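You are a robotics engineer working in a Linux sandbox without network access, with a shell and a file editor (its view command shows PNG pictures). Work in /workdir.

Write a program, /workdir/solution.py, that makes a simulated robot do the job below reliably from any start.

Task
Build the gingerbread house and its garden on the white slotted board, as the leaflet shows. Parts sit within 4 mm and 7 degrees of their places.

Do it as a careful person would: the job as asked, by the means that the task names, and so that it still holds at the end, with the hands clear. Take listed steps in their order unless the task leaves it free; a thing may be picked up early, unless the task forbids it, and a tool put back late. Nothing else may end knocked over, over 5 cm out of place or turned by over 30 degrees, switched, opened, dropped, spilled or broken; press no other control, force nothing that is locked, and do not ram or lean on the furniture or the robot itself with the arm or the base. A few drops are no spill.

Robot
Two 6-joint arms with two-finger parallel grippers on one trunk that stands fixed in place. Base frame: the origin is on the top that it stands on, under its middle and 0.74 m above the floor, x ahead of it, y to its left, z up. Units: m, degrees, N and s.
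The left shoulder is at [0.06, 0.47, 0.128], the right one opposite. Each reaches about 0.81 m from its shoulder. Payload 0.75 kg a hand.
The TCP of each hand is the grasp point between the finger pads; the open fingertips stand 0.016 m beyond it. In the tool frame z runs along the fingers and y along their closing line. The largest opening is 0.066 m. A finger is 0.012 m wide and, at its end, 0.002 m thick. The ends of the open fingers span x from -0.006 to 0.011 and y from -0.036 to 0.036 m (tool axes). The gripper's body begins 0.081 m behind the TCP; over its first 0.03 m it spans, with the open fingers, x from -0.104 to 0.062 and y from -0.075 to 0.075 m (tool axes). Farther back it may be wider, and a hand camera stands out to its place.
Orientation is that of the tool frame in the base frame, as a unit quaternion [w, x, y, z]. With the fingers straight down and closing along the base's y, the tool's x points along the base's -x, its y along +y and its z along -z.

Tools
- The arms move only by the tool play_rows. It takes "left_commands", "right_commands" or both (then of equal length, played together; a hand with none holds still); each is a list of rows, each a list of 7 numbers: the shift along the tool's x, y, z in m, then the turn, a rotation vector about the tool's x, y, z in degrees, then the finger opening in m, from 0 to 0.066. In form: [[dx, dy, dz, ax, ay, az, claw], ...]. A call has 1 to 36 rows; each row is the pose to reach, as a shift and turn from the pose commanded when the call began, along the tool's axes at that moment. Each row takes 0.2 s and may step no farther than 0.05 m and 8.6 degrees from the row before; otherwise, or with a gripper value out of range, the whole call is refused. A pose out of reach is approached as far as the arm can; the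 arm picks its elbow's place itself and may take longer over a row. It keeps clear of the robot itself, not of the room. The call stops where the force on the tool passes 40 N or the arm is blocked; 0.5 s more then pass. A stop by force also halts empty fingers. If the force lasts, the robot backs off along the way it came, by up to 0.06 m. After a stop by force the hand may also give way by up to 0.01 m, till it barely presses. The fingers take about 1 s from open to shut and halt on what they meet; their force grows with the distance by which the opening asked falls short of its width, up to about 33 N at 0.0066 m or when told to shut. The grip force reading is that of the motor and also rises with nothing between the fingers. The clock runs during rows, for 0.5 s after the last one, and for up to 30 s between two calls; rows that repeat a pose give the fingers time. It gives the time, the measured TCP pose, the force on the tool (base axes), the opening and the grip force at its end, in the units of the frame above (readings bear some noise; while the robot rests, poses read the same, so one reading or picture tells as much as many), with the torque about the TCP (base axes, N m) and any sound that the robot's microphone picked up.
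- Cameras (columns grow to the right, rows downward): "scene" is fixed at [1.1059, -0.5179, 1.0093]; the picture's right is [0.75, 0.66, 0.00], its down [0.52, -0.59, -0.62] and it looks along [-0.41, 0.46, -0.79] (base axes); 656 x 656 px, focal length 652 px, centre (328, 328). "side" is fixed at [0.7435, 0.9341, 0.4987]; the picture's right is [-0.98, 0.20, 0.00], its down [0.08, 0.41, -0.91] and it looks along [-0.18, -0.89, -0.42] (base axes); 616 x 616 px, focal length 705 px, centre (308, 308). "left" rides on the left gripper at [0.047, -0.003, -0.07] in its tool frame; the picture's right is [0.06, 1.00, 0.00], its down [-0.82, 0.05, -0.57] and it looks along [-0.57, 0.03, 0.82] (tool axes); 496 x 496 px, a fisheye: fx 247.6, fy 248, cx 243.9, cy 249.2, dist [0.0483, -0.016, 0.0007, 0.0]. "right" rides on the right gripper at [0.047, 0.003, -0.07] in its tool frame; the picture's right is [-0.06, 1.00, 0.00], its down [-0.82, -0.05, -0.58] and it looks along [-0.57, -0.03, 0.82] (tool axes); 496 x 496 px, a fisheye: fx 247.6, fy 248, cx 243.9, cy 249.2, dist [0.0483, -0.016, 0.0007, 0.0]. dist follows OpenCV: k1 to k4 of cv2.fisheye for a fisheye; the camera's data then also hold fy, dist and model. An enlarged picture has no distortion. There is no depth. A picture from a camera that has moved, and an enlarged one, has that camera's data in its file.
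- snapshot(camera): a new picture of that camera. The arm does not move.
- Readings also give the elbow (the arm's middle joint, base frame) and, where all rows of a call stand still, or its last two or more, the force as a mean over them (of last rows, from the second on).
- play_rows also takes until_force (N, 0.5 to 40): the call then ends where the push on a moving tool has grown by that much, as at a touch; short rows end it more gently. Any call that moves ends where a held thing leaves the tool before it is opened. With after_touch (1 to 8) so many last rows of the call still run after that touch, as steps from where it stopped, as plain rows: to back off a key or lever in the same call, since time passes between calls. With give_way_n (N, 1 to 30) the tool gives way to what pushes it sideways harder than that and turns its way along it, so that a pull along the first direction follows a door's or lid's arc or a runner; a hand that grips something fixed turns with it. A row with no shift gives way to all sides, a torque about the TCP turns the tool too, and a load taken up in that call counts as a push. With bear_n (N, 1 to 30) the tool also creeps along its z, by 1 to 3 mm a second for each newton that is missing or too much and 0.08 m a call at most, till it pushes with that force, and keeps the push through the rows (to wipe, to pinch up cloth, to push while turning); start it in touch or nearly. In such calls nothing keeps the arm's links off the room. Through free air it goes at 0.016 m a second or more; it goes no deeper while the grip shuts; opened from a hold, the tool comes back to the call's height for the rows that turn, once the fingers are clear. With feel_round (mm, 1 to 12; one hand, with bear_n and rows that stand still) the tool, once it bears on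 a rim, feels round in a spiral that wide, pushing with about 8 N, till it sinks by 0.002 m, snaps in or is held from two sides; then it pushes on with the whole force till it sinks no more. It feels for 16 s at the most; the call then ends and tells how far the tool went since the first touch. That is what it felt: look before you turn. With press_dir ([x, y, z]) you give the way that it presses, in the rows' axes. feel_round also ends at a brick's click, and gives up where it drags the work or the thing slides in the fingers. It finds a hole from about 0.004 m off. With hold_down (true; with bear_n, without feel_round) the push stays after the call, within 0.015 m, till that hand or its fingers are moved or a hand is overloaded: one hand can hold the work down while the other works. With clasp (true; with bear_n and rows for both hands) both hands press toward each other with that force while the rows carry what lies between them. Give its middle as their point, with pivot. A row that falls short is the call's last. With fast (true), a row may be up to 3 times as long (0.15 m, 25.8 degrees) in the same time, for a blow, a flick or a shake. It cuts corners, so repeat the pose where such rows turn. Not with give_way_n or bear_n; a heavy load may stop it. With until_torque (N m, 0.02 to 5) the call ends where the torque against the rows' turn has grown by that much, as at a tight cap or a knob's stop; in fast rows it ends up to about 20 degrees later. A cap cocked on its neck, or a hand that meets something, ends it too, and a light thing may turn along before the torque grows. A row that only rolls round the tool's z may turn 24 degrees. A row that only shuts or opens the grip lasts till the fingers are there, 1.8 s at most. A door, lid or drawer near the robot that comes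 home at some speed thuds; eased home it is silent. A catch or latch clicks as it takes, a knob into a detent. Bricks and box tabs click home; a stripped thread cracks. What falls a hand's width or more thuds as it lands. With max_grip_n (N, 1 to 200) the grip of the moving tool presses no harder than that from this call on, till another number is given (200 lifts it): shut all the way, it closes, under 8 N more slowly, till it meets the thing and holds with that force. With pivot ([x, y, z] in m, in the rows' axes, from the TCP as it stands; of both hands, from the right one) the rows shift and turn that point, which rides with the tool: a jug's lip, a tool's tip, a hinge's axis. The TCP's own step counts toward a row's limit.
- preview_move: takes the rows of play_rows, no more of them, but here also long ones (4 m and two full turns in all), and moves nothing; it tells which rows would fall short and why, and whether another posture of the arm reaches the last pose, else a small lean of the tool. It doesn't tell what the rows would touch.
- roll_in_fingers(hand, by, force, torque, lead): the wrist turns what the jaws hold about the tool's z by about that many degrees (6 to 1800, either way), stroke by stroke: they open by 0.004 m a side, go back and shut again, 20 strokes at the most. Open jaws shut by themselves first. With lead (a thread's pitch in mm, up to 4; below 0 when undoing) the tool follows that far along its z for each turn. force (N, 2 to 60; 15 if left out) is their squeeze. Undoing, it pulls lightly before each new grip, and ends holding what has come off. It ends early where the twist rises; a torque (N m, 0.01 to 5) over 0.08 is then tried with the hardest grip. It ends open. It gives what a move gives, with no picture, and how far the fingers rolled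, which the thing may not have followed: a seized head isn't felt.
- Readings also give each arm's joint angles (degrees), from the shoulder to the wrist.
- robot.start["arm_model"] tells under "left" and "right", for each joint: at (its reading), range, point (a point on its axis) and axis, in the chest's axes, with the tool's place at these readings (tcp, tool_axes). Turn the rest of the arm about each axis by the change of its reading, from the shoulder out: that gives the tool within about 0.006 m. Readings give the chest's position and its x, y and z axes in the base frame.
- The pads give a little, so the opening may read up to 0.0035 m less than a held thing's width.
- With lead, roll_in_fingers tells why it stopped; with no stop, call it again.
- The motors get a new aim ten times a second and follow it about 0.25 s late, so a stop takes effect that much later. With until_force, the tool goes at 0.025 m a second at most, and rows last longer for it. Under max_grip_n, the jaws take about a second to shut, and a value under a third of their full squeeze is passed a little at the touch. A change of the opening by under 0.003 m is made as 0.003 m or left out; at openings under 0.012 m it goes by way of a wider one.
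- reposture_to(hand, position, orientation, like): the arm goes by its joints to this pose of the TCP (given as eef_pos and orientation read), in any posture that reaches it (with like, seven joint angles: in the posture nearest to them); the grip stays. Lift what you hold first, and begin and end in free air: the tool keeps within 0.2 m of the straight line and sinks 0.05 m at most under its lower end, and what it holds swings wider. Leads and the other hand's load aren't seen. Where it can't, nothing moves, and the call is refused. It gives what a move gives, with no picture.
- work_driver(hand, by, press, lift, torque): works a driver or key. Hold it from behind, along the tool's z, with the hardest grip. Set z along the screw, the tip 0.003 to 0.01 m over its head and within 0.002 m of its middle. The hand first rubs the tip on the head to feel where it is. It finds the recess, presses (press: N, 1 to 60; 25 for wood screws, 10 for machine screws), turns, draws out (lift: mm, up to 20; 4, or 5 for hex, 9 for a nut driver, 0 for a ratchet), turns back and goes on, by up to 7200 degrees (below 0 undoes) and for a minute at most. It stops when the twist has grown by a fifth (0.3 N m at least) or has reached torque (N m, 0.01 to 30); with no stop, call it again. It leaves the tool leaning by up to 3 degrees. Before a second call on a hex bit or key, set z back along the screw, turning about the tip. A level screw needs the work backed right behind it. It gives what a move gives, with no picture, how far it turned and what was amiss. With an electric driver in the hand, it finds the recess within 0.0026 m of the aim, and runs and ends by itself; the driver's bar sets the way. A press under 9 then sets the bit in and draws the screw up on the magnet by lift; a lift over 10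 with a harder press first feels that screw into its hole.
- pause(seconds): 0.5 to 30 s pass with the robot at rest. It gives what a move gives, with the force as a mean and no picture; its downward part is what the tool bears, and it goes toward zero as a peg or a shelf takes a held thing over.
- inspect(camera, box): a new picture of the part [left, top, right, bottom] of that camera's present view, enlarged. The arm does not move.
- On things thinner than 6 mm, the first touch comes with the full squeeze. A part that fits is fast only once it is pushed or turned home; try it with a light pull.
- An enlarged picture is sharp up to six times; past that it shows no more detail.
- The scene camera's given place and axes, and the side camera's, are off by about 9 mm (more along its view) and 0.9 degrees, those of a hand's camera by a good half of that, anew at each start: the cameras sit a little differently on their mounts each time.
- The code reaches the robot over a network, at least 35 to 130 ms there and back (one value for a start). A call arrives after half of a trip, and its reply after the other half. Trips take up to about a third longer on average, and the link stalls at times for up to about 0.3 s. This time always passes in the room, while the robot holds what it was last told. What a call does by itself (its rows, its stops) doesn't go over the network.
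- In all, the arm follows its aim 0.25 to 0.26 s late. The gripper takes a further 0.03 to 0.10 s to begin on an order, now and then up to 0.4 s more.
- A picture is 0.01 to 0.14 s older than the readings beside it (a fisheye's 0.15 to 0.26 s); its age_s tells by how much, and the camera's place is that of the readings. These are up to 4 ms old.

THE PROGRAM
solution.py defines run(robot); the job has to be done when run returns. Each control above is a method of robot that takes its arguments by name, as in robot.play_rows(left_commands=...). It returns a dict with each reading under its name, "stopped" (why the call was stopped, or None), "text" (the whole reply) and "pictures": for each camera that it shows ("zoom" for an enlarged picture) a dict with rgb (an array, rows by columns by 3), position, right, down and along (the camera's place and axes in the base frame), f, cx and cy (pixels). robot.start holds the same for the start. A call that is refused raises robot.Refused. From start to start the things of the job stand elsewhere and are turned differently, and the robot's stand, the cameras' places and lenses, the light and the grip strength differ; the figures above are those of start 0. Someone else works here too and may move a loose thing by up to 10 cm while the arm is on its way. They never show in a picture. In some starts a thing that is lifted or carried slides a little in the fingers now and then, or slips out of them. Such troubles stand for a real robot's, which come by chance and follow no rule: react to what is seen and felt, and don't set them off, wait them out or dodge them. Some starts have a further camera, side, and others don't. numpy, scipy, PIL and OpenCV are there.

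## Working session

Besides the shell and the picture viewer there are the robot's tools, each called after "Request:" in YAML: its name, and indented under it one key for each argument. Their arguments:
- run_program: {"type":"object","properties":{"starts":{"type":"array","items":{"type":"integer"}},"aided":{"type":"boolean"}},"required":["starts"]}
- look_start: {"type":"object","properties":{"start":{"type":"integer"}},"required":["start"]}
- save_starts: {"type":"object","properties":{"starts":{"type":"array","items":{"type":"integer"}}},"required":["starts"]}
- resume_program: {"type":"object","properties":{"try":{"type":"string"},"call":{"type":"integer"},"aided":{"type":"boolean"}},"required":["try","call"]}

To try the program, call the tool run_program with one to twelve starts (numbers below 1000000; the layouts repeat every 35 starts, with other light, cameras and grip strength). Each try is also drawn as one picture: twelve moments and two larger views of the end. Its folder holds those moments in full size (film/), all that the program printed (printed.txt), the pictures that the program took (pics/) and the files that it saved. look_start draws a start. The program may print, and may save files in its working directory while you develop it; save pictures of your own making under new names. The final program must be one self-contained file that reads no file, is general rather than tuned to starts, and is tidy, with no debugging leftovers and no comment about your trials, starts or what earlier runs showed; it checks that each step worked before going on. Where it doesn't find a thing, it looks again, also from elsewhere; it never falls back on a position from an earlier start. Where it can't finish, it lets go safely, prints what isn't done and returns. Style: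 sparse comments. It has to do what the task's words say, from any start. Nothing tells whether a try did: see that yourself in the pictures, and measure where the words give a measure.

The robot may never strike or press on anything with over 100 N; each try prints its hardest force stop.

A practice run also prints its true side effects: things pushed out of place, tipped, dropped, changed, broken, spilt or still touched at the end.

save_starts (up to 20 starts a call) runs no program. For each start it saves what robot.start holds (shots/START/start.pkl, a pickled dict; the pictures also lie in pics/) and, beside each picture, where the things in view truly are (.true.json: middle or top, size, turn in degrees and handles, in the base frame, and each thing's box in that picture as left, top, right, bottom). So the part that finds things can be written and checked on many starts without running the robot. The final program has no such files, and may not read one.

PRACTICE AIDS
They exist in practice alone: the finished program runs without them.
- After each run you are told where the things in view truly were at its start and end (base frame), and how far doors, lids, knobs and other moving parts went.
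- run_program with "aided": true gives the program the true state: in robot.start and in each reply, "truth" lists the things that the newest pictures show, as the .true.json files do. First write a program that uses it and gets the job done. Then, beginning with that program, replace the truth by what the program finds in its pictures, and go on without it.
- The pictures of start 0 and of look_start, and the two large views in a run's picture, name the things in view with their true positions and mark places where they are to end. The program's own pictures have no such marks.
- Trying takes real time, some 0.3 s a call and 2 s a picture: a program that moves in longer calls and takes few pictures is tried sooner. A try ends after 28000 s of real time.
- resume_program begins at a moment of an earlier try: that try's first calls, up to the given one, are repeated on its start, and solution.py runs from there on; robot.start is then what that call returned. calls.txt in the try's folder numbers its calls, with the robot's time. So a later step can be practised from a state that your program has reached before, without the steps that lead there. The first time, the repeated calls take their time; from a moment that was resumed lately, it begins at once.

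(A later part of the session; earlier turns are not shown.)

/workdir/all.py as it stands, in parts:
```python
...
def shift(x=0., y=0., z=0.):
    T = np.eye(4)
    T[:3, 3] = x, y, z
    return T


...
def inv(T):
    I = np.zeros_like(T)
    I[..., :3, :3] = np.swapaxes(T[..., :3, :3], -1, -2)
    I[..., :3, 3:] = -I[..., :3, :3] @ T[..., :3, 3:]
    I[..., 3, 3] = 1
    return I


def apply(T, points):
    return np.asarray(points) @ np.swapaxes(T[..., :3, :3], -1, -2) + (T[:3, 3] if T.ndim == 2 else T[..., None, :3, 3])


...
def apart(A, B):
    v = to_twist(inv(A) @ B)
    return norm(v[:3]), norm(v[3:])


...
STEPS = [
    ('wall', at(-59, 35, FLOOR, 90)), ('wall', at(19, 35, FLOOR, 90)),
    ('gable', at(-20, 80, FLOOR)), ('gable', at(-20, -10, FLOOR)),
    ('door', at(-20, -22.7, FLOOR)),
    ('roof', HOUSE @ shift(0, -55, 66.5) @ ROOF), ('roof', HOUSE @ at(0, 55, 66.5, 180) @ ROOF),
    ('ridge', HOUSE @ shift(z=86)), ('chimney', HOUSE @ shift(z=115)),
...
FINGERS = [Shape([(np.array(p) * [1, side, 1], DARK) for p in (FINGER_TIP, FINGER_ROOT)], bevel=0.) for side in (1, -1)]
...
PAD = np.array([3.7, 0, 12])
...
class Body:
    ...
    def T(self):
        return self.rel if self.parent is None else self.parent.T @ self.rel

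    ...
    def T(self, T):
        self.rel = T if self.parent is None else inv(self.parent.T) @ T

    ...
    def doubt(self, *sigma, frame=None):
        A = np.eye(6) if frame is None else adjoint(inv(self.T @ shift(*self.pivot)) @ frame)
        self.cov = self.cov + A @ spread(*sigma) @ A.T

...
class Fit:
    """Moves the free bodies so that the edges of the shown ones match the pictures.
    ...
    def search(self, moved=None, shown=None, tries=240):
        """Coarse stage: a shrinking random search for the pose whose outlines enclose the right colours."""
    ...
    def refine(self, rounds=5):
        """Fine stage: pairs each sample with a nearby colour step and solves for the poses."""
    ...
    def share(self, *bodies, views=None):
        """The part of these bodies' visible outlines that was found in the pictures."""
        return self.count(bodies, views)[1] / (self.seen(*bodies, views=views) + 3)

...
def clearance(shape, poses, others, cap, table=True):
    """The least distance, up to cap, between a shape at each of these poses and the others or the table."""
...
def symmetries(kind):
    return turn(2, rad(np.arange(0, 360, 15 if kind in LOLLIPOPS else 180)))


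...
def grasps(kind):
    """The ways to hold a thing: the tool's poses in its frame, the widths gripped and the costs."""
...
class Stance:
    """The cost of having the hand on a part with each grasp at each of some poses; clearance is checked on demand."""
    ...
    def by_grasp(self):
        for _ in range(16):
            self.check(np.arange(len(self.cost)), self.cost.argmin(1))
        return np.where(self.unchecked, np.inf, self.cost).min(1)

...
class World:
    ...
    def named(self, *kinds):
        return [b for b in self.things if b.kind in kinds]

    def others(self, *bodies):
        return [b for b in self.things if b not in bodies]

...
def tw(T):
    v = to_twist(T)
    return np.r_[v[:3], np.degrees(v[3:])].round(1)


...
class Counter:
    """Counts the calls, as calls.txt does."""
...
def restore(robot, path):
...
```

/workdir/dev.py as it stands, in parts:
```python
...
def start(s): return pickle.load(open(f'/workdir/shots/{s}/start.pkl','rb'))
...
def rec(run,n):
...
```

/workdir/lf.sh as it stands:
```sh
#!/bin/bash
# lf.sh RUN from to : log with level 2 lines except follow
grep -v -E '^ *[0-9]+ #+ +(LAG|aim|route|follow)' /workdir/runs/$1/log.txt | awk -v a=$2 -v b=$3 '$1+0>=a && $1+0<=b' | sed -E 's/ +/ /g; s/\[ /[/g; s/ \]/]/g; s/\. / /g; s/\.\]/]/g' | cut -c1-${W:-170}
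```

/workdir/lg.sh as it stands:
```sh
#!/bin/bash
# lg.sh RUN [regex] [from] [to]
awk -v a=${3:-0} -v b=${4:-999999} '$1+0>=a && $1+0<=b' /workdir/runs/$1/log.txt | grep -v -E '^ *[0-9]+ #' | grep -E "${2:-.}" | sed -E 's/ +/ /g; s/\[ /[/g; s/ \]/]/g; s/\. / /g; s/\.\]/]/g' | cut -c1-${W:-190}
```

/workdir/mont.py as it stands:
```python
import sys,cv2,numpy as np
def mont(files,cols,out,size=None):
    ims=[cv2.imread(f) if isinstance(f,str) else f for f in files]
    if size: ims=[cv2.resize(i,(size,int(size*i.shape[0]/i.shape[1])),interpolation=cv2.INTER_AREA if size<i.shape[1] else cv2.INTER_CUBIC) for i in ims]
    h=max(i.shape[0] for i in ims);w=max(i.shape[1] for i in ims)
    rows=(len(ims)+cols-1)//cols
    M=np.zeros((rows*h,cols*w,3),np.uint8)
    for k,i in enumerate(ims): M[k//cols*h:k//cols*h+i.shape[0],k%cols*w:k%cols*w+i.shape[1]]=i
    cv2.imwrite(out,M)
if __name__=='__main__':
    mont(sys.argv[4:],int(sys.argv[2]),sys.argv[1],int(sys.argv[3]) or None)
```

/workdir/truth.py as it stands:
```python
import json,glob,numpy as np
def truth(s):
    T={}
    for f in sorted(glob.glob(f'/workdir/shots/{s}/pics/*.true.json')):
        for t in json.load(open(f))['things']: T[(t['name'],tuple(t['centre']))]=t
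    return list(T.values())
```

```bash
cd /workdir && W=200 ./lf.sh 021_start191 1380 1875
```

```text
1386 observe hs share 0.82 1257 | pointed tree 0.81/240 [-1.8 0.3 0.3 0.4 2.8 -0.6] rec 76
1389 above [0 0] [-0.88 -0.3 69.98] [0.1 0.2 0.1]
1392 touched [-0.19 -0.71 64.79] [0.8, -0.1, 2.1]
1394 pressed 49.79 [-0.88 -0.4 49.63] [0.6, -0.3, 2.6]
1397 pressed 34.63 [-0.28 -0.63 35.19] [-0.2, -0.9, 2.9]
1401 pressed 20.19 [3.92 -3.28 33.31] [0.6, 0.4, 22.4]
1410 wiggled [6.35 -2.75 33.02] [-6.1, 3.5, 17.4]
1423 observe hs share 0.73 1274 | pointed tree 0.82/244 [-2.4 0.1 0.6 0.1 3.2 0.1] rec 77
1428 above [-0 0] [-0.55 0.43 72.24] [0.1 0.4 -0.1]
1432 touched [0.15 0.51 63.92] [1.0, -0.6, 2.6]
1435 pressed 48.92 [-0.81 2.06 48.27] [0.4, -0.3, 1.7]
1440 pressed 33.27 [1.9 0.67 35.39] [1.3, -1.0, 6.9]
1444 pressed 20.39 [5.31 -1.26 33.25] [-0.6, 1.0, 20.2]
1451 wiggled [5.72 -1.41 33.27] [-7.2, 4.8, 18.8]
1463 observe hs share 0.81 1337 | pointed tree 0.82/246 [-0.6 -0.1 -0.1 -0.1 1 -0.2] rec 78
1466 above [-0 0] [0.14 -1.22 72.49] [-0.1 -0.2 -0.2]
1469 above [-0 0] [-0.75 0.76 71.18] [0.2 0.2 -0.1]
1471 touched [-0.13 1.45 62.68] [0.8, -0.7, 2.3]
1474 pressed 47.68 [1.39 1.6 47.55] [0.2, -1.0, 3.5]
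1477 pressed 32.55 [1.51 2.27 35.15] [-1.7, -1.0, 6.3]
1481 pressed 20.15 [3.43 1.76 24.88] [0.8, -1.4, 7.9]
1486 pressed 9.88 [4.65 0.34 24.02] [-0.7, -0.3, 23.3]
1494 wiggled [5.55 -0.86 24.02] [-8.8, 5.9, 20.7]
1508 observe hs share 0.82 1345 | pointed tree 0.84/256 [-3.6 -0.1 0.4 -0.2 5.3 0.1] rec 79
1513 above [-0 -0] [-0.86 0.5 73.32] [0.3 0.2 -0.1]
1515 touched [-0.26 0.01 63.92] [0.8, 0.7, 2.8]
1519 pressed 48.92 [0.65 -0.12 48.53] [0.4, -0.2, 1.8]
1523 pressed 33.53 [-0.12 0.16 32.94] [0.9, 0.3, 1.9]
1527 pressed 17.94 [-0.2 -0.82 25.05] [-0.4, 0.9, 16.9]
1531 pressed 10.05 [3.36 -1.33 24.06] [-1.3, 1.2, 24.7]
1538 wiggled [4.37 -0.76 15.57] [-5.3, 3.6, 9.7]
1541 pressed 0.57 [5.09 -1.02 14.47] [-7.2, 2.3, 25.2]
1549 wiggled [6.73 -0.95 13.33] [-8.1, 5.8, 19.5]
1555 TROUBLE step Awkward('the pointed tree sits badly in the hand') call 444 at ['step', 'fit_in', 'destination']
1555 CHECKPOINT trouble444 call 444 cpu 121 robot t 854.10
1567 observe s share 0.83 1041 rec 80
1572 observe ssss share 0.84 4483 rec 81
1576 observe ssss share 0.84 4480 ground 0.87 wider 1 1 3 | notched tree 0.08/220 [0.7 0.3 -0.1 1.7 0.6 0.1] rec 82
1576 audit notched tree 0.05 225.00 0.09 -0.60
1592 observe h share 0.80 616 rec 83
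1604 observe h share 0.88 429 rec 84
1605 # notched tree 0.16 -0.52 222.00 [386.2 437.61 43.2] 3.70 -4.10
1605 # notched tree 0.06 -0.22 139.00 [417.57 296.75 49.17] 5.25 -6.53
1605 # notched tree 0.11 -0.14 137.00 [417.96 297.61 47.77] 8.92 -6.96
1608 # notched tree 0.21 0.29 208.00 [430.15 310.61 35.05] 108.04 -2.04
1608 # notched tree 0.18 0.22 231.00 [430.65 311.75 31.56] 99.83 -0.27
1608 # notched tree 0.13 0.37 228.00 [439.93 328.86 64.98] 23.36 4.40
1608 find notched tree 0.49 [462.5 333.6 48 100 -48.9 -38.7] 108.04
1608 seek [413.56 296.31 47.75] ['notched tree'] rec 85
1622 glimpse notched tree -0.29 [478.72 -374.66 54.78]
1622 glimpse notched tree -0.46 [448.44 -379.37 56.89]
1630 observe h share 0.79 620 rec 86
1639 observe h share 0.89 431 rec 87
1641 # notched tree 0.15 -0.51 224.00 [386.36 438.44 44.52] 4.34 -3.83
1641 # notched tree 0.13 -0.20 138.00 [416.62 296.78 48.23] 6.75 -7.06
1641 # notched tree 0.12 -0.16 138.00 [416.57 298.05 49.58] 8.64 -6.25
1644 # notched tree 0.19 0.36 209.00 [436.91 329.87 65.66] 24.66 5.08
1644 # notched tree 0.17 0.26 224.00 [430.26 313.11 34.54] 109.20 -2.69
1644 # notched tree 0.21 0.24 237.00 [431.34 308.73 34.2] 101.71 1.18
1644 find notched tree 0.44 [468 326.9 42.7 86 -60.2 -40.9] 101.71
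1644 seek [413.56 296.31 47.75] ['notched tree'] rec 88
1660 observe h share 0.62 409 rec 89
1662 # notched tree 0.13 -0.57 268.00 [386.72 438.18 44.77] 4.21 -3.97
1662 # notched tree 0.17 -0.29 257.00 [411.77 296.62 46.43] 2.07 -6.50
1662 # notched tree 0.16 -0.29 251.00 [412.03 296.54 46.49] 2.56 -6.71
1664 # notched tree 0.21 0.33 263.00 [426.89 319.42 58.34] 16.97 -1.07
1664 # notched tree 0.36 0.27 177.00 [433.03 236.66 70.61] 9.05 -2.38
1665 # notched tree 0.00 0.24 0.00 [465.03 172.14 60.96] 8.37 -1.59
1665 find notched tree 0.60 [430.4 230.6 29.4 4.8 12.9 173.4] 9.05
1665 seek [413.56 296.31 47.75] ['notched tree'] rec 90
1680 observe h share 0.80 651 rec 91
1682 # notched tree 0.13 -0.42 263.00 [386.99 438.08 44.84] 4.47 -4.03
1682 # notched tree 0.17 -0.19 245.00 [413.43 295.47 46.32] 1.66 -7.04
1683 # notched tree 0.14 -0.16 252.00 [413.77 297.31 44.79] 2.00 -6.17
1688 # notched tree 0.21 0.35 309.00 [428.18 319.36 58.3] 19.40 -1.21
1689 # notched tree 0.23 0.35 312.00 [430.06 319.93 60.56] 19.07 -1.09
1689 # notched tree 0.21 0.36 297.00 [426.72 316.46 58.01] 15.95 -1.96
1689 find notched tree 0.57 [417.7 325.7 21.1 13.3 14.1 36.3] 19.07
1689 seek [413.56 296.31 47.75] ['notched tree'] rec 92
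1712 observe h share 0.69 379 rec 93
1714 # notched tree 0.12 -0.33 329.00 [386.89 438.11 44.73] 4.38 -3.96
1714 # notched tree 0.13 -0.29 317.00 [415.75 297.32 49] 3.16 -6.49
1714 # notched tree 0.13 -0.29 316.00 [415.74 297.54 49.02] 3.42 -6.55
1720 # notched tree 0.33 0.13 43.00 [388.83 186.91 5.22] 88.70 -4.84
1720 # notched tree 0.18 0.12 98.00 [381.19 187.19 3.01] 90.10 -2.21
1720 # notched tree 0.05 0.23 115.00 [704.43 298.72 43.44] 29.78 2.99
1720 find notched tree 0.39 [405.5 225.2 4.3 88.5 -13.6 -23.4] 88.70
1720 seek [413.56 296.31 47.75] ['notched tree'] rec 94
1740 observe h share 0.88 527 rec 95
1748 observe h share 0.76 398 rec 96
1750 # notched tree 0.19 -0.57 213.00 [388.14 436.44 46.47] 2.68 -3.21
1750 # notched tree 0.16 -0.43 147.00 [412.22 296.15 46.58] 5.04 -7.02
1750 # notched tree 0.15 -0.44 147.00 [412.45 296.27 46.4] 4.58 -7.24
1753 # notched tree 0.19 0.27 213.00 [490.23 494.26 33.94] 104.12 0.64
1753 # notched tree 0.12 0.81 21.00 [614.82 -159 39.69] 22.30 -1.84
1753 # notched tree 0.14 0.74 18.00 [617.86 -155.92 40.69] 12.24 -1.45
1753 find notched tree 0.45 [529.4 504.4 44.1 75.4 -76.9 -42] 104.12
1753 seek [469.06 491.78 13.75] ['notched tree'] rec 97
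1775 observe h share 0.99 417 rec 98
1783 observe h share 0.78 520 rec 99
1785 # notched tree 0.00 0.00 0.00 [388.66 437.65 46.75] 0.26 -2.25
1785 # notched tree 0.00 0.00 0.00 [413.82 295.78 47.75] 0.26 -7.25
1785 # notched tree 0.00 0.00 0.00 [413.56 296.31 47.75] 0.26 -7.25
1785 find notched tree -0.30 [388.7 437.7 5 0 0 89.4] 0.26
1785 seek [467.83 -494.57 9.75] ['notched tree'] rec 100
1803 observe h share 0.79 631 rec 101
1810 observe h share 0.86 463 rec 102
1812 # notched tree 0.68 -0.52 19.00 [388.5 437.78 46.71] 0.63 -2.32
1812 # notched tree 0.10 -0.42 144.00 [413.79 297.3 47.34] 3.51 -6.97
1812 # notched tree 0.19 -0.41 162.00 [410.59 296.48 48.47] 4.06 -7.02
1815 # notched tree 0.33 0.34 164.00 [516.46 199.2 60.44] 11.24 -0.28
1815 # notched tree 0.11 0.42 82.00 [656.59 60.54 42.03] 23.11 1.60
1815 # notched tree 0.06 0.23 15.00 [429.52 -375.61 54.91] 21.53 1.03
1815 find notched tree 0.65 [508.6 201.3 19.5 -9.1 9.9 -115.4] 11.24
1815 seek [471.5 202.38 12.75] ['notched tree'] rec 103
1837 observe hs share 0.79 846 | pointed tree 0.62/253 [-6.9 -0.2 2.3 -0.3 8.3 0.5] rec 104
1845 observe hs share 0.82 824 ground 0.85 wider 1 5 2 | pointed tree 0.68/233 [-2.8 5.2 0.6 6.5 4.9 -0.4] rec 105
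1851 STOPPED t: 998.9
1851 TROUBLE step Interrupted('stopped in row 11 (left hand): the force on the tool passed its limit at 46 N (the readings are from after the stop); the commanded pose is now the measured one') call 4
1851 CHECKPOINT trouble498 call 498 cpu 165 robot t 998.90
1859 observe s share 0.83 1041 rec 106
1863 observe ssss share 0.85 4484 rec 107
1868 observe ssss share 0.85 4479 ground 0.87 wider 1 1 3 | notched tree 0.09/220 [0.9 0.4 -0.1 1.9 0.8 0.3] rec 108
1868 audit notched tree 0.06 225.00 0.09 -0.60
```

```bash
cd /workdir && W=200 ./lf.sh 021_start190 330 420; echo;  W=200 ./lf.sh 021_start193 920 1130
```

```text
 337 pushed [-52.61 136.34] [-56.44 130.94 1.15] [7.3, -8.7, -2.2]
 346 observe hs share 0.89 1130 | garden rack 0.92/189 [14.6 -3.5 0 0 0 1.8] rec 16
 351 observe h share 0.91 182 rec 17
 356 observe h share 0.86 343 rec 18
 358 # green lollipop 0.14 -0.55 75.00 [452.85 341.1 35.67] 2.51 -5.45
 359 # green lollipop 0.14 -0.42 74.00 [452.95 415.83 36.2] 0.46 -5.50
 359 # green lollipop 0.12 -0.30 37.00 [453.03 490.59 35.22] 2.81 -5.86
 359 # green lollipop 0.00 0.02 0.00 [495.51 57.65 36.85] 0.26 -6.75
 359 # green lollipop 0.78 0.81 128.00 [648.11 390.39 10.3] 86.77 1.27
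 359 find green lollipop 1.21 [619.4 401.4 8.6 8.3 87.3 -25] 86.77
 359 seek [651.26 389.84 13.63] [] rec 19
 364 FETCH chimney 12.12 7.04 [0 0 24] tilt 70.00
 364 ASIDE chimney 7.04 table [260 -520 12.6] tilt 90.00 [0 0 18]
 372 observe h share 0.91 177 | chimney 0.83/84 [0.5 -1.1 0.7 -0.5 -1.5 -2] rec 20
 376 gripped 21.70 32.70 [-0.8 1.1 0.3 0.1 0.2 -0.5]
 395 observe hs share 0.81 304 | chimney 0.67/125 [-0.1 -1.3 -0.5 -1.7 -0.1 0.1] rec 21
 395 sides [np.float64(63.36855697631836), np.float64(89.82074737548828)]
 395 TROUBLE slide Interrupted('out of reach') call 91 at ['slide', 'stow', 'fetch', 'set_aside', 'lay', 'carry', 'move', 'straight']
 395 CHECKPOINT trouble91 call 91 cpu 58 robot t 197.90
 410 observe s share 0.91 887 rec 22
 416 observe ssss share 0.93 4072 rec 23
 416 TROUBLE slide Awkward('the chimney sits badly in the hand') call 97 at ['slide', 'stow', 'lay', 'destination']
 416 CHECKPOINT trouble97 call 97 cpu 60 robot t 205.50

 927 observe hs share 0.78 628 | roof 0.75/185 [0.6 0.1 2.8 0.1 3.5 0.3] rec 47
 931 above [-0.8 2.7 4.5 0.1 0.1 -0.1] 1.00
 936 laid [2.4 1.1 2.2 0.4 -0.6 -0.2] [0.8, -1.1, 8.3]
 941 above [-0.8 3.3 3 -0.2 -0.2 -0.1] 1.00
 946 laid [1.5 1 2 0.5 -0.7 -0.1] [2.8, -0.6, 8.4]
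 952 above [-4.8 3.2 2.7 -0.1 0.1 0] 1.00
 958 laid [-1.6 0.7 2 0.4 -0.3 -0.1] [0.1, -1.1, 8.0]
 967 observe hs share 0.80 699 | roof 0.77/190 [-1.1 -0.6 0 -1 3 -0] rec 48
 972 above [-0.5 3.1 4.1 0.1 0 -0.3] 1.00
 978 laid [2.7 0.5 2.6 0.3 -0.8 0.3] [1.0, -0.6, 8.7]
 984 above [-0.9 3.4 3.5 0.1 0.1 -0.1] 1.00
 989 laid [1.6 0.8 2.6 0.4 -0.7 0.2] [0.2, -2.0, 8.9]
 995 above [-3.7 2.9 3.4 -0.1 -0 -0] 1.00
1001 laid [-0.4 0.7 2.5 0.4 -0.6 0.2] [2.4, -1.7, 6.8]
1010 observe hs share 0.81 1129 | roof 0.75/244 [-1.8 -0.2 -3.4 -0.7 -0.7 -0.1] rec 49
1010 RESULT roof [-2.6 0.7 -0.6 -0.2 -1.1 0.1] 1
1010 CHECKPOINT step6 call 284 cpu 90 robot t 556.90
1010 FETCH ridge 2.03 inf [18 0 36] tilt 0.00
1019 observe h share 0.93 474 | ridge 0.76/84 [-0.1 0.2 -0.1 0.2 -0.1 0] rec 50
1024 gripped 7.00 19.10 [-0.2 0.6 0.3 -0.1 0 -0.1]
1045 track board 0.54 0.72 [1.1 2.5 0 0 0 0.1]
1045 observe hs share 0.83 1437 | ridge 0.92/345 [-1.8 -0.8 -0.7 -1 0.1 -0.4] rec 51
1052 above [0 0] [0.96 -0.59 27.79] [0.1 0.1 0.1]
1054 touched [1.36 -0.67 18.29] [0.9, 0.4, 2.8]
1058 pressed 3.29 [0.3 -0.17 4.95] [2.5, 0.2, 5.9]
1062 pressed -4 [-2.6 -0.6 3.95] [2.0, 2.2, 13.5]
1074 observe hs share 0.81 1381 | ridge 0.93/353 [-0.1 0.1 -0 0.2 -0 0.1] rec 52
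1078 above [0 0] [0.07 -1.08 26.65] [0.2 -0.3 0.2]
1081 touched [0.68 -0.97 18.05] [0.2, 0.4, 2.8]
1085 pressed 3.05 [0.86 -1.11 4.91] [0.2, -0.3, 5.1]
1088 pressed -4 [-0.35 -1.5 0.58] [-0.4, -1.2, 8.4]
1097 observe hs share 0.71 1682 | ridge 0.81/270 [-0.9 -0.9 1.9 -0.9 3.2 -0] rec 53
1097 RESULT ridge [-0.9 -0.9 1.9 -0.9 3.2 -0] 1
1097 CHECKPOINT step7 call 312 cpu 95 robot t 598.60
1098 FETCH chimney inf 5.26 [0 0 18] tilt 150.00
1098 ASIDE chimney 5.26 table [260 -280 12.6] tilt 90.00 [0 -0 18]
1107 observe h share 0.95 232 | chimney 0.89/88 [0.1 -0.4 -0.2 -1.7 2.2 0.9] rec 54
1111 gripped 22.20 19.60 [0.2 -0.3 0.6 0.2 0.1 -0.1]
```

```bash
cd /workdir && S=390 python3 crop.py 021_start191 'notched tree' 190 75 76 77:1 79 104:1 >/dev/null 2>&1; for s in 020_start175 020_start176 020_start177 020_start180 020_start181 020_start182 020_start195 021_start185 021_start186 021_start187 021_start188 021_start189 021_start191 021_start193; do ./lg.sh $s . | sed -n '/FETCH pointed/,/RESULT pointed/p' | grep -E 'FETCH|pressed|wiggled' | head -9 | awk '/FETCH/{printf "%s %s %s %s t%s:", $5,$7,$8,$9,$11} /pressed/{printf " (%s %s %s %s",$4,$5,$6,$9} /wiggled/{printf " W"} END{print ""}' | tr -d '[]'; done
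```

```text
5.52 18 0 36 t30.00: (0.65 1 45.8 1.8 (0.92 1.78 29.24 2.5 (1.22 1 14.53 2.5 (0.85 0.59 0.39 2.8 (-0.01 -0.13 -0.03 5.1
4.75 12 0 41 t10.00: (0.28 -0.01 49.52 2.5 (-0.18 0.43 34.99 3.0 (1.08 -0.43 19.35 1.7 (0.99 -0.01 4.75 2.7 (0.93 -0.35 -0.15 9.1
4.75 12 0 41 t10.00: (0.4 -0.47 48.39 1.5 (0.15 -0.08 32.92 2.3 (-0.03 -0.1 18.24 2.3 (-0.19 0.17 2.88 2.7 (0.15 -0.54 -0.46 9.8
4.75 12 0 41 t10.00: (0.88 -0.29 48.78 2.2 (0.54 0.39 33.53 1.9 (1.03 0.35 18.24 3.5 (0.76 0.67 3.38 2.2 (0.23 0.3 -0.49 10.0
4.75 12 0 41 t10.00: (-0.73 -1.05 45.37 1.9 (-0.55 -1.21 29.95 1.7 (-0.49 -1.09 15.07 2.3 (-0.22 -1.13 0.09 3.4 (0.47 -1.07 -0.38 9.3
5.13 18 0 36 t50.00: (-0.66 -0.3 49.73 2.1 (-0.67 1.18 32.47 1.1 (-0.22 0.55 16.88 2.7 (-0.51 0.08 1.5 2.6 (-1.07 -0.35 -0.63 4.4
4.75 12 0 41 t10.00: (-0.51 0.17 49.73 2.2 (-0.87 -0.13 34.83 1.9 (-0.19 0.18 20.34 2.5 (0.08 0.45 5.84 3.1 (-0.41 0.35 -0.05 8.6
4.75 12 0 41 t10.00: (-0.05 1.08 47.04 1.8 (-0.75 0.74 33.52 2.6 (-1.25 0.43 20.2 2.7 (-1.15 0.52 7.04 3.3 (-1.05 0.33 -0.45 6.3
4.75 12 0 41 t10.00: (0.73 -0.7 49.36 2.7 (-0.2 -1.92 34.81 2.4 (-1.05 -1.52 19.37 2.4 (-1.23 -1.59 4.68 1.2 (-0.43 -1.56 -0.39 8.4
4.75 12 0 41 t10.00: (-0.12 0.7 46.96 1.4 (-0.75 1.34 30.45 1.5 (-0.54 1.15 15.16 2.6 (0.95 0.83 -0.03 1.1 (1 0.16 -0.87 9.5
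4.75 -12 0 41 t10.00: (0.34 0.05 48.11 2.5 (-0.49 0.38 33.7 3.7 (-0.83 0.14 18.39 2.7 (-0.01 0.81 4.12 3.1 (0.77 0.93 -0.22 6.7
3.12 18 0 36 t20.00: (0.95 0.86 48.68 1.8 (1.25 0.54 34.11 3.5 (0.86 1.16 19.56 3.3 (0.62 0.75 5.61 3.1 (-1.23 1.75 0.59 8.2
4.75 12 0 41 t10.00: (-0.04 -0.26 48.16 2.8 (0.45 -0.53 34.68 8.7 (2.55 -2.56 33.74 22.5 W (-0.88 -0.4 49.63 2.6 (-0.28 -0.63 35.19 2.9 (3.92 -3.28 33.31 22.4 W
4.75 12 0 41 t10.00: (-0.65 0.89 49.06 3.4 (-0.18 0.68 34.01 3.2 (0.28 0.57 19.56 2.3 (0.85 0.46 5.34 2.3 (1.94 -0.01 -0.37 8.5
```

View /workdir/v/a.png

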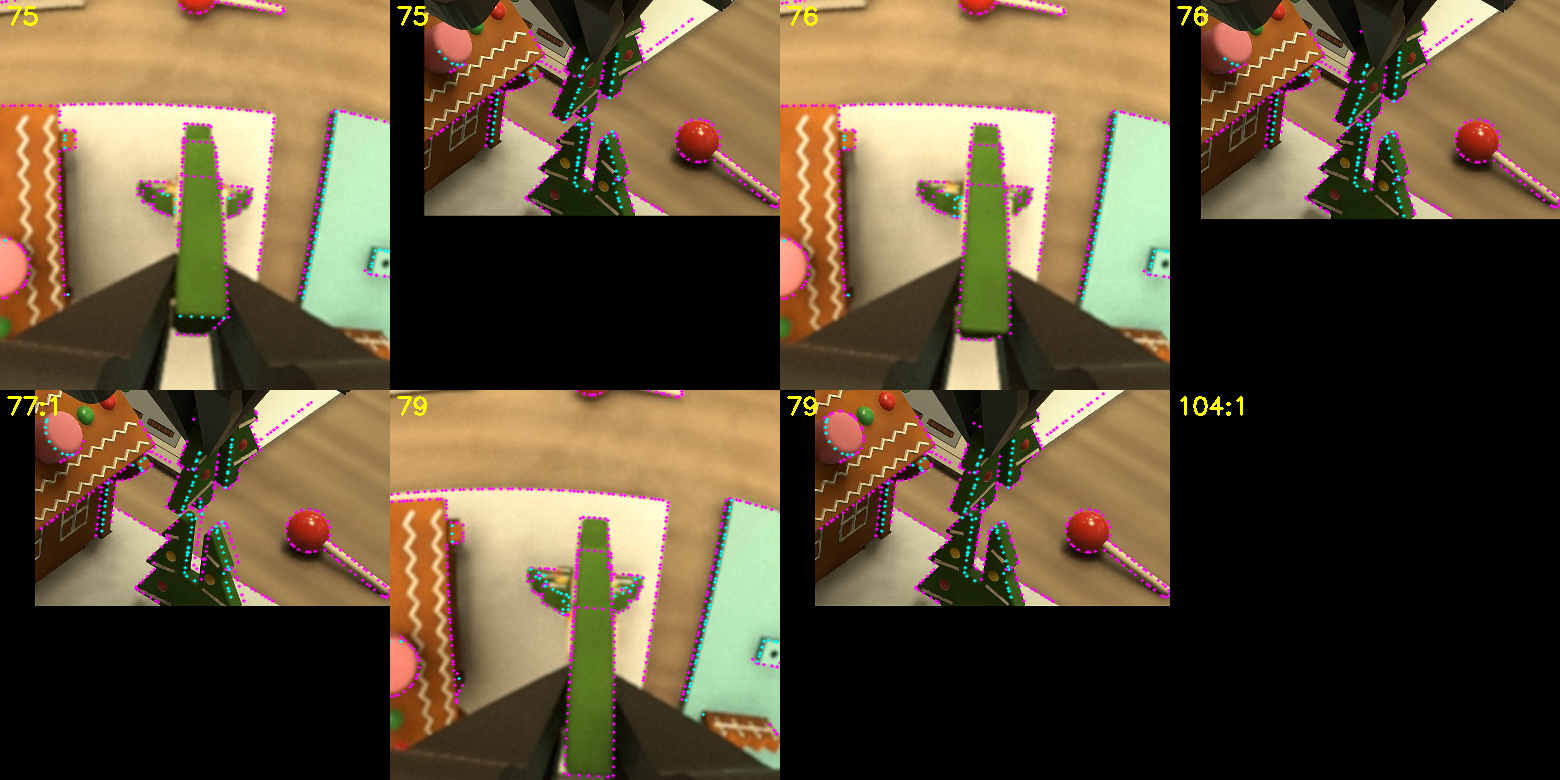

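```bash
cd /workdir && W=200 ./lf.sh 021_start191 1290 1382 | cut -c1-150; python3 - <<'E'
from dev import *
V,B,A,d=rec('021_start191',75)
n=[b for b in B if b.kind=='notched tree'][0]; p=[b for b in B if b.kind=='pointed tree'][0]
print(apply(n.T,(0,0,85)).round())
for r in (74,75,76,77,78,79):
    V,B,A,d=rec('021_start191',r); n=[b for b in B if b.kind=='notched tree'][0]; T=n.T
    n.cov=np.zeros((6,6)); n.doubt(1.5,1.5,1,5,2,2,frame=n.T@shift(z=5))
    f=Fit(V,[n],{n:n.cov},B).search().refine(); print(r,tw(inv(T)@n.T),f.share(n))
E
S=520 python3 crop.py 021_start191 414,297,80 100 75 75r >/dev/null 2>&1
```

```text
1291 above [4.18 2.5 2.46] -1 1
1301 swept [-0.06 -1.23 -7.73] [-6.3, 5.1, 2.7]
1311 pressed [-1.36 -1.04 -13.16] [-1.9, 0.5, 17.6]
1320 observe hs share 0.85 1279 | notched tree 0.84/273 [0.3 -0.6 0.8 0 0.3 0.1] rec 73
1320 RESULT notched tree [0.3 -0.6 0.8 0 0.3 0.1] 0
1320 CHECKPOINT step9 call 377 cpu 116 robot t 742.50
1321 FETCH pointed tree 4.75 inf [12 0 41] tilt 10.00
1328 observe h share 0.92 408 | pointed tree 0.90/75 [-0.1 -0.2 0 0.1 0.1 0.2] rec 74
1331 gripped 7.00 33.10 [2.5 0.3 2.5 -0.1 0.3 0.4]
1349 observe hs share 0.79 1236 | pointed tree 0.83/220 [-0.9 -0.3 1.7 -0.6 0.4 0.1] rec 75
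1352 above [0 0] [-0.02 0.75 72.12] [0.2 0.3 -0.3]
1355 touched [0.56 -0.09 63.75] [0.5, 0.7, 3.6]
1359 pressed 48.75 [-0.04 -0.26 48.16] [1.2, -0.5, 2.8]
1363 pressed 33.16 [0.45 -0.53 34.68] [3.3, -1.5, 8.7]
1367 pressed 19.68 [2.55 -2.56 33.74] [0.3, 0.3, 22.5]
1373 wiggled [5.25 -3.41 33.2] [-6.6, 4.9, 18.9]
[413. 297.  91.]
74 [0. 0. 0. 0. 0. 0.] 0.0
75 [ 0.3 -0.8  0.5 -0.5 -0.1  0.1] 0.803030303030303
76 [-0.  -0.2  0.1 -0.4 -0.   0.2] 0.8102564102564103
77 [ 0.2 -0.1  0.5  2.9 -0.2  0.2] 0.8549222797927462
78 [-0.  -0.3 -0.  -0.7 -0.1  0.1] 0.826530612244898
79 [ 0.  -0.4  0.  -0.7 -0.2  0.4] 0.8556701030927835
```

View /workdir/v/a.png

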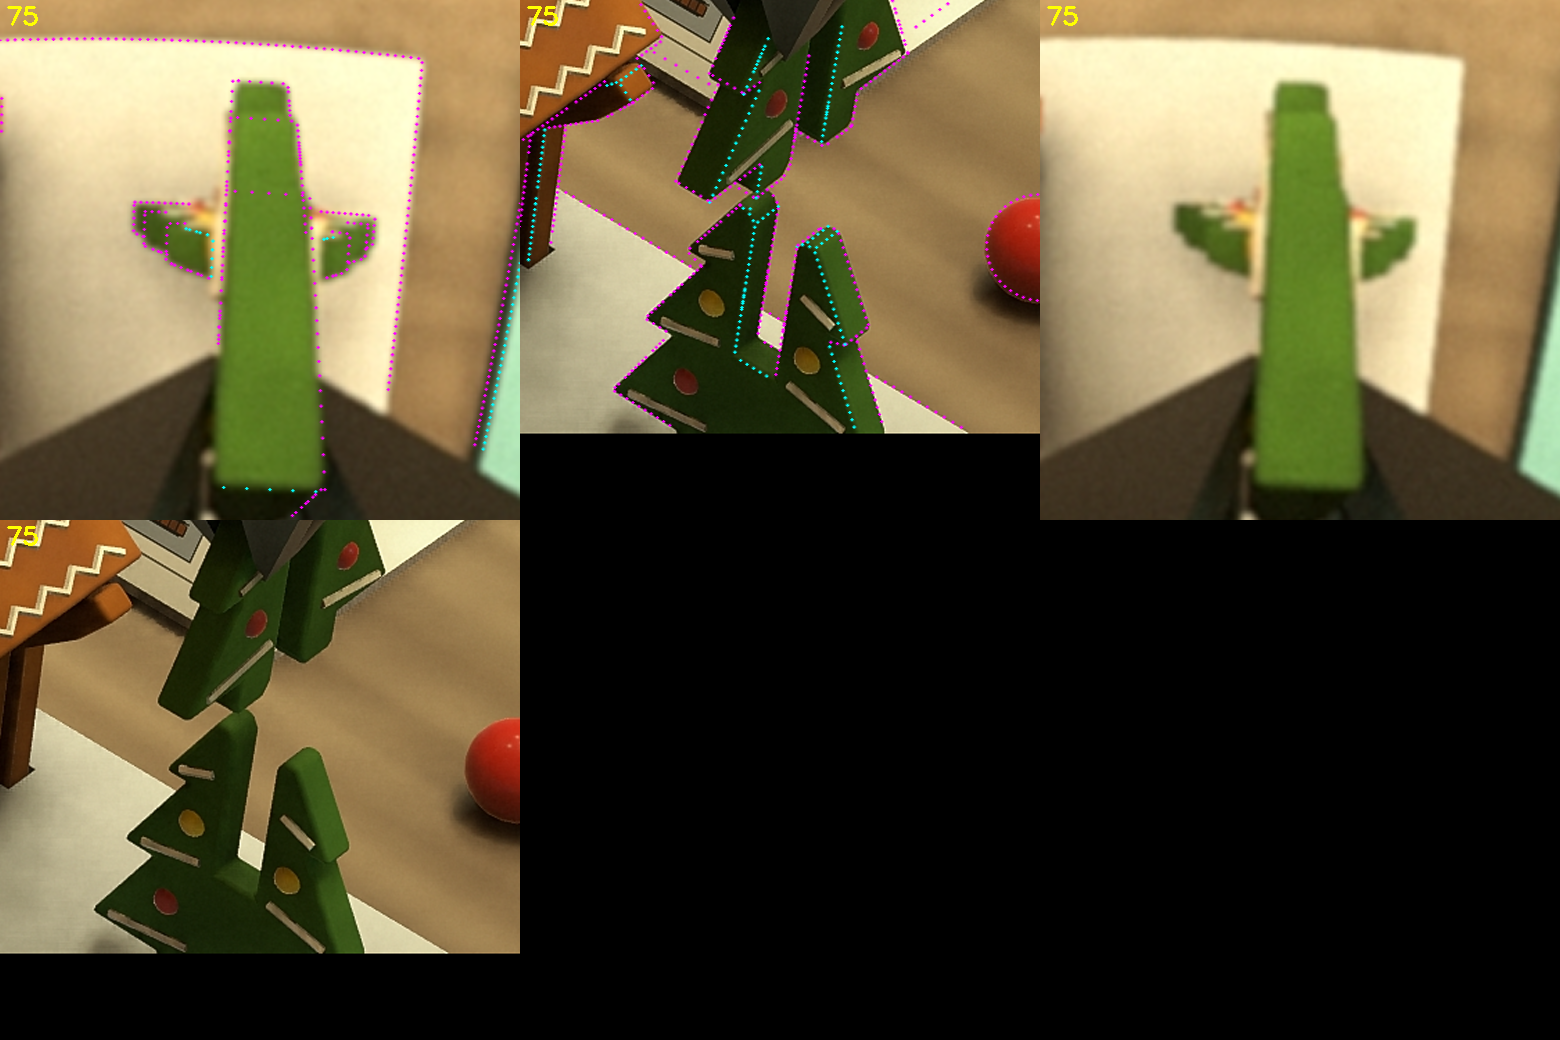

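```bash
cd /workdir && cat > p.py <<'E'
from dev import *
for run,ns in (('021_start191',(75,76,77,78,79)),):
  for r in ns:
    V,B,A,d=rec(run,r); n=[b for b in B if b.kind=='notched tree'][0]; p=[b for b in B if b.kind=='pointed tree'][0]; bd=[b for b in B if b.kind=='board'][0]
    T,w=d['arms']['left'][:2]; rel=inv(p.T)@T
    S=min((bd.T@STEPS[10][1]@s for s in symmetries('wall')),key=lambda S:apart(S,p.T)[1])
    P=np.array([S@shift(z=h)@rel for h in (40,34,30,24,15,0)])
    print(r,apply(rel,PAD),np.min([clearance(f,P@shift(y=s*w/2),[n],9) for f,s in zip(FINGERS,(1,-1))],0))
class F: start=start(16)
job=restore(Counter(F()),'runs/021_start191/cp_step9.pkl'); arm=job.arms['left']; p=job.named('pointed tree')[0]; bd=job.named('board')[0]
tools,w,c=grasps(p.kind); here=Stance(arm,p.kind,p.T[None],job.things); there=Stance(arm,p.kind,(bd.T@STEPS[10][1])[None],job.others(p),95)
a,b=here.by_grasp(),there.by_grasp(); t=c+a+b
for i in np.argsort(t)[:10]: print(apply(tools[i],PAD),np.degrees(np.arcsin(tools[i][0,2])).round(),'%.1f %.1f %.1f'%(c[i],a[i],b[i]))
E
python3 p.py
```

```text
75 [ 9.66 -0.11 37.39] [ 4.8   0.33  0.2   0.04 -0.2  -0.59]
76 [ 9.72 -0.07 37.62] [ 4.93  0.57  0.1  -0.35 -1.02 -2.  ]
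77 [10.   -0.1  37.62] [ 4.79  0.85  0.26 -0.54 -1.71 -3.11]
78 [ 9.93 -0.04 37.88] [ 5.    0.87  0.16 -0.75 -2.07 -3.65]
79 [10.05 -0.08 38.59] [ 5.31  1.16  0.18 -1.21 -3.24 -5.23]Traceback (most recent call last):
  File "/workdir/p.py", line 10, in <module>
    job=restore(Counter(F()),'runs/021_start191/cp_step9.pkl'); arm=job.arms['left']; p=job.named('pointed tree')[0]; bd=job.named('board')[0]
                ~~~~~~~^^^^^
  File "/workdir/all.py", line 2419, in __init__
    self.robot, self.start, self.Refused, self.n = robot, robot.start, robot.Refused, n
                                                                       ^^^^^^^^^^^^^
AttributeError: 'F' object has no attribute 'Refused'
```

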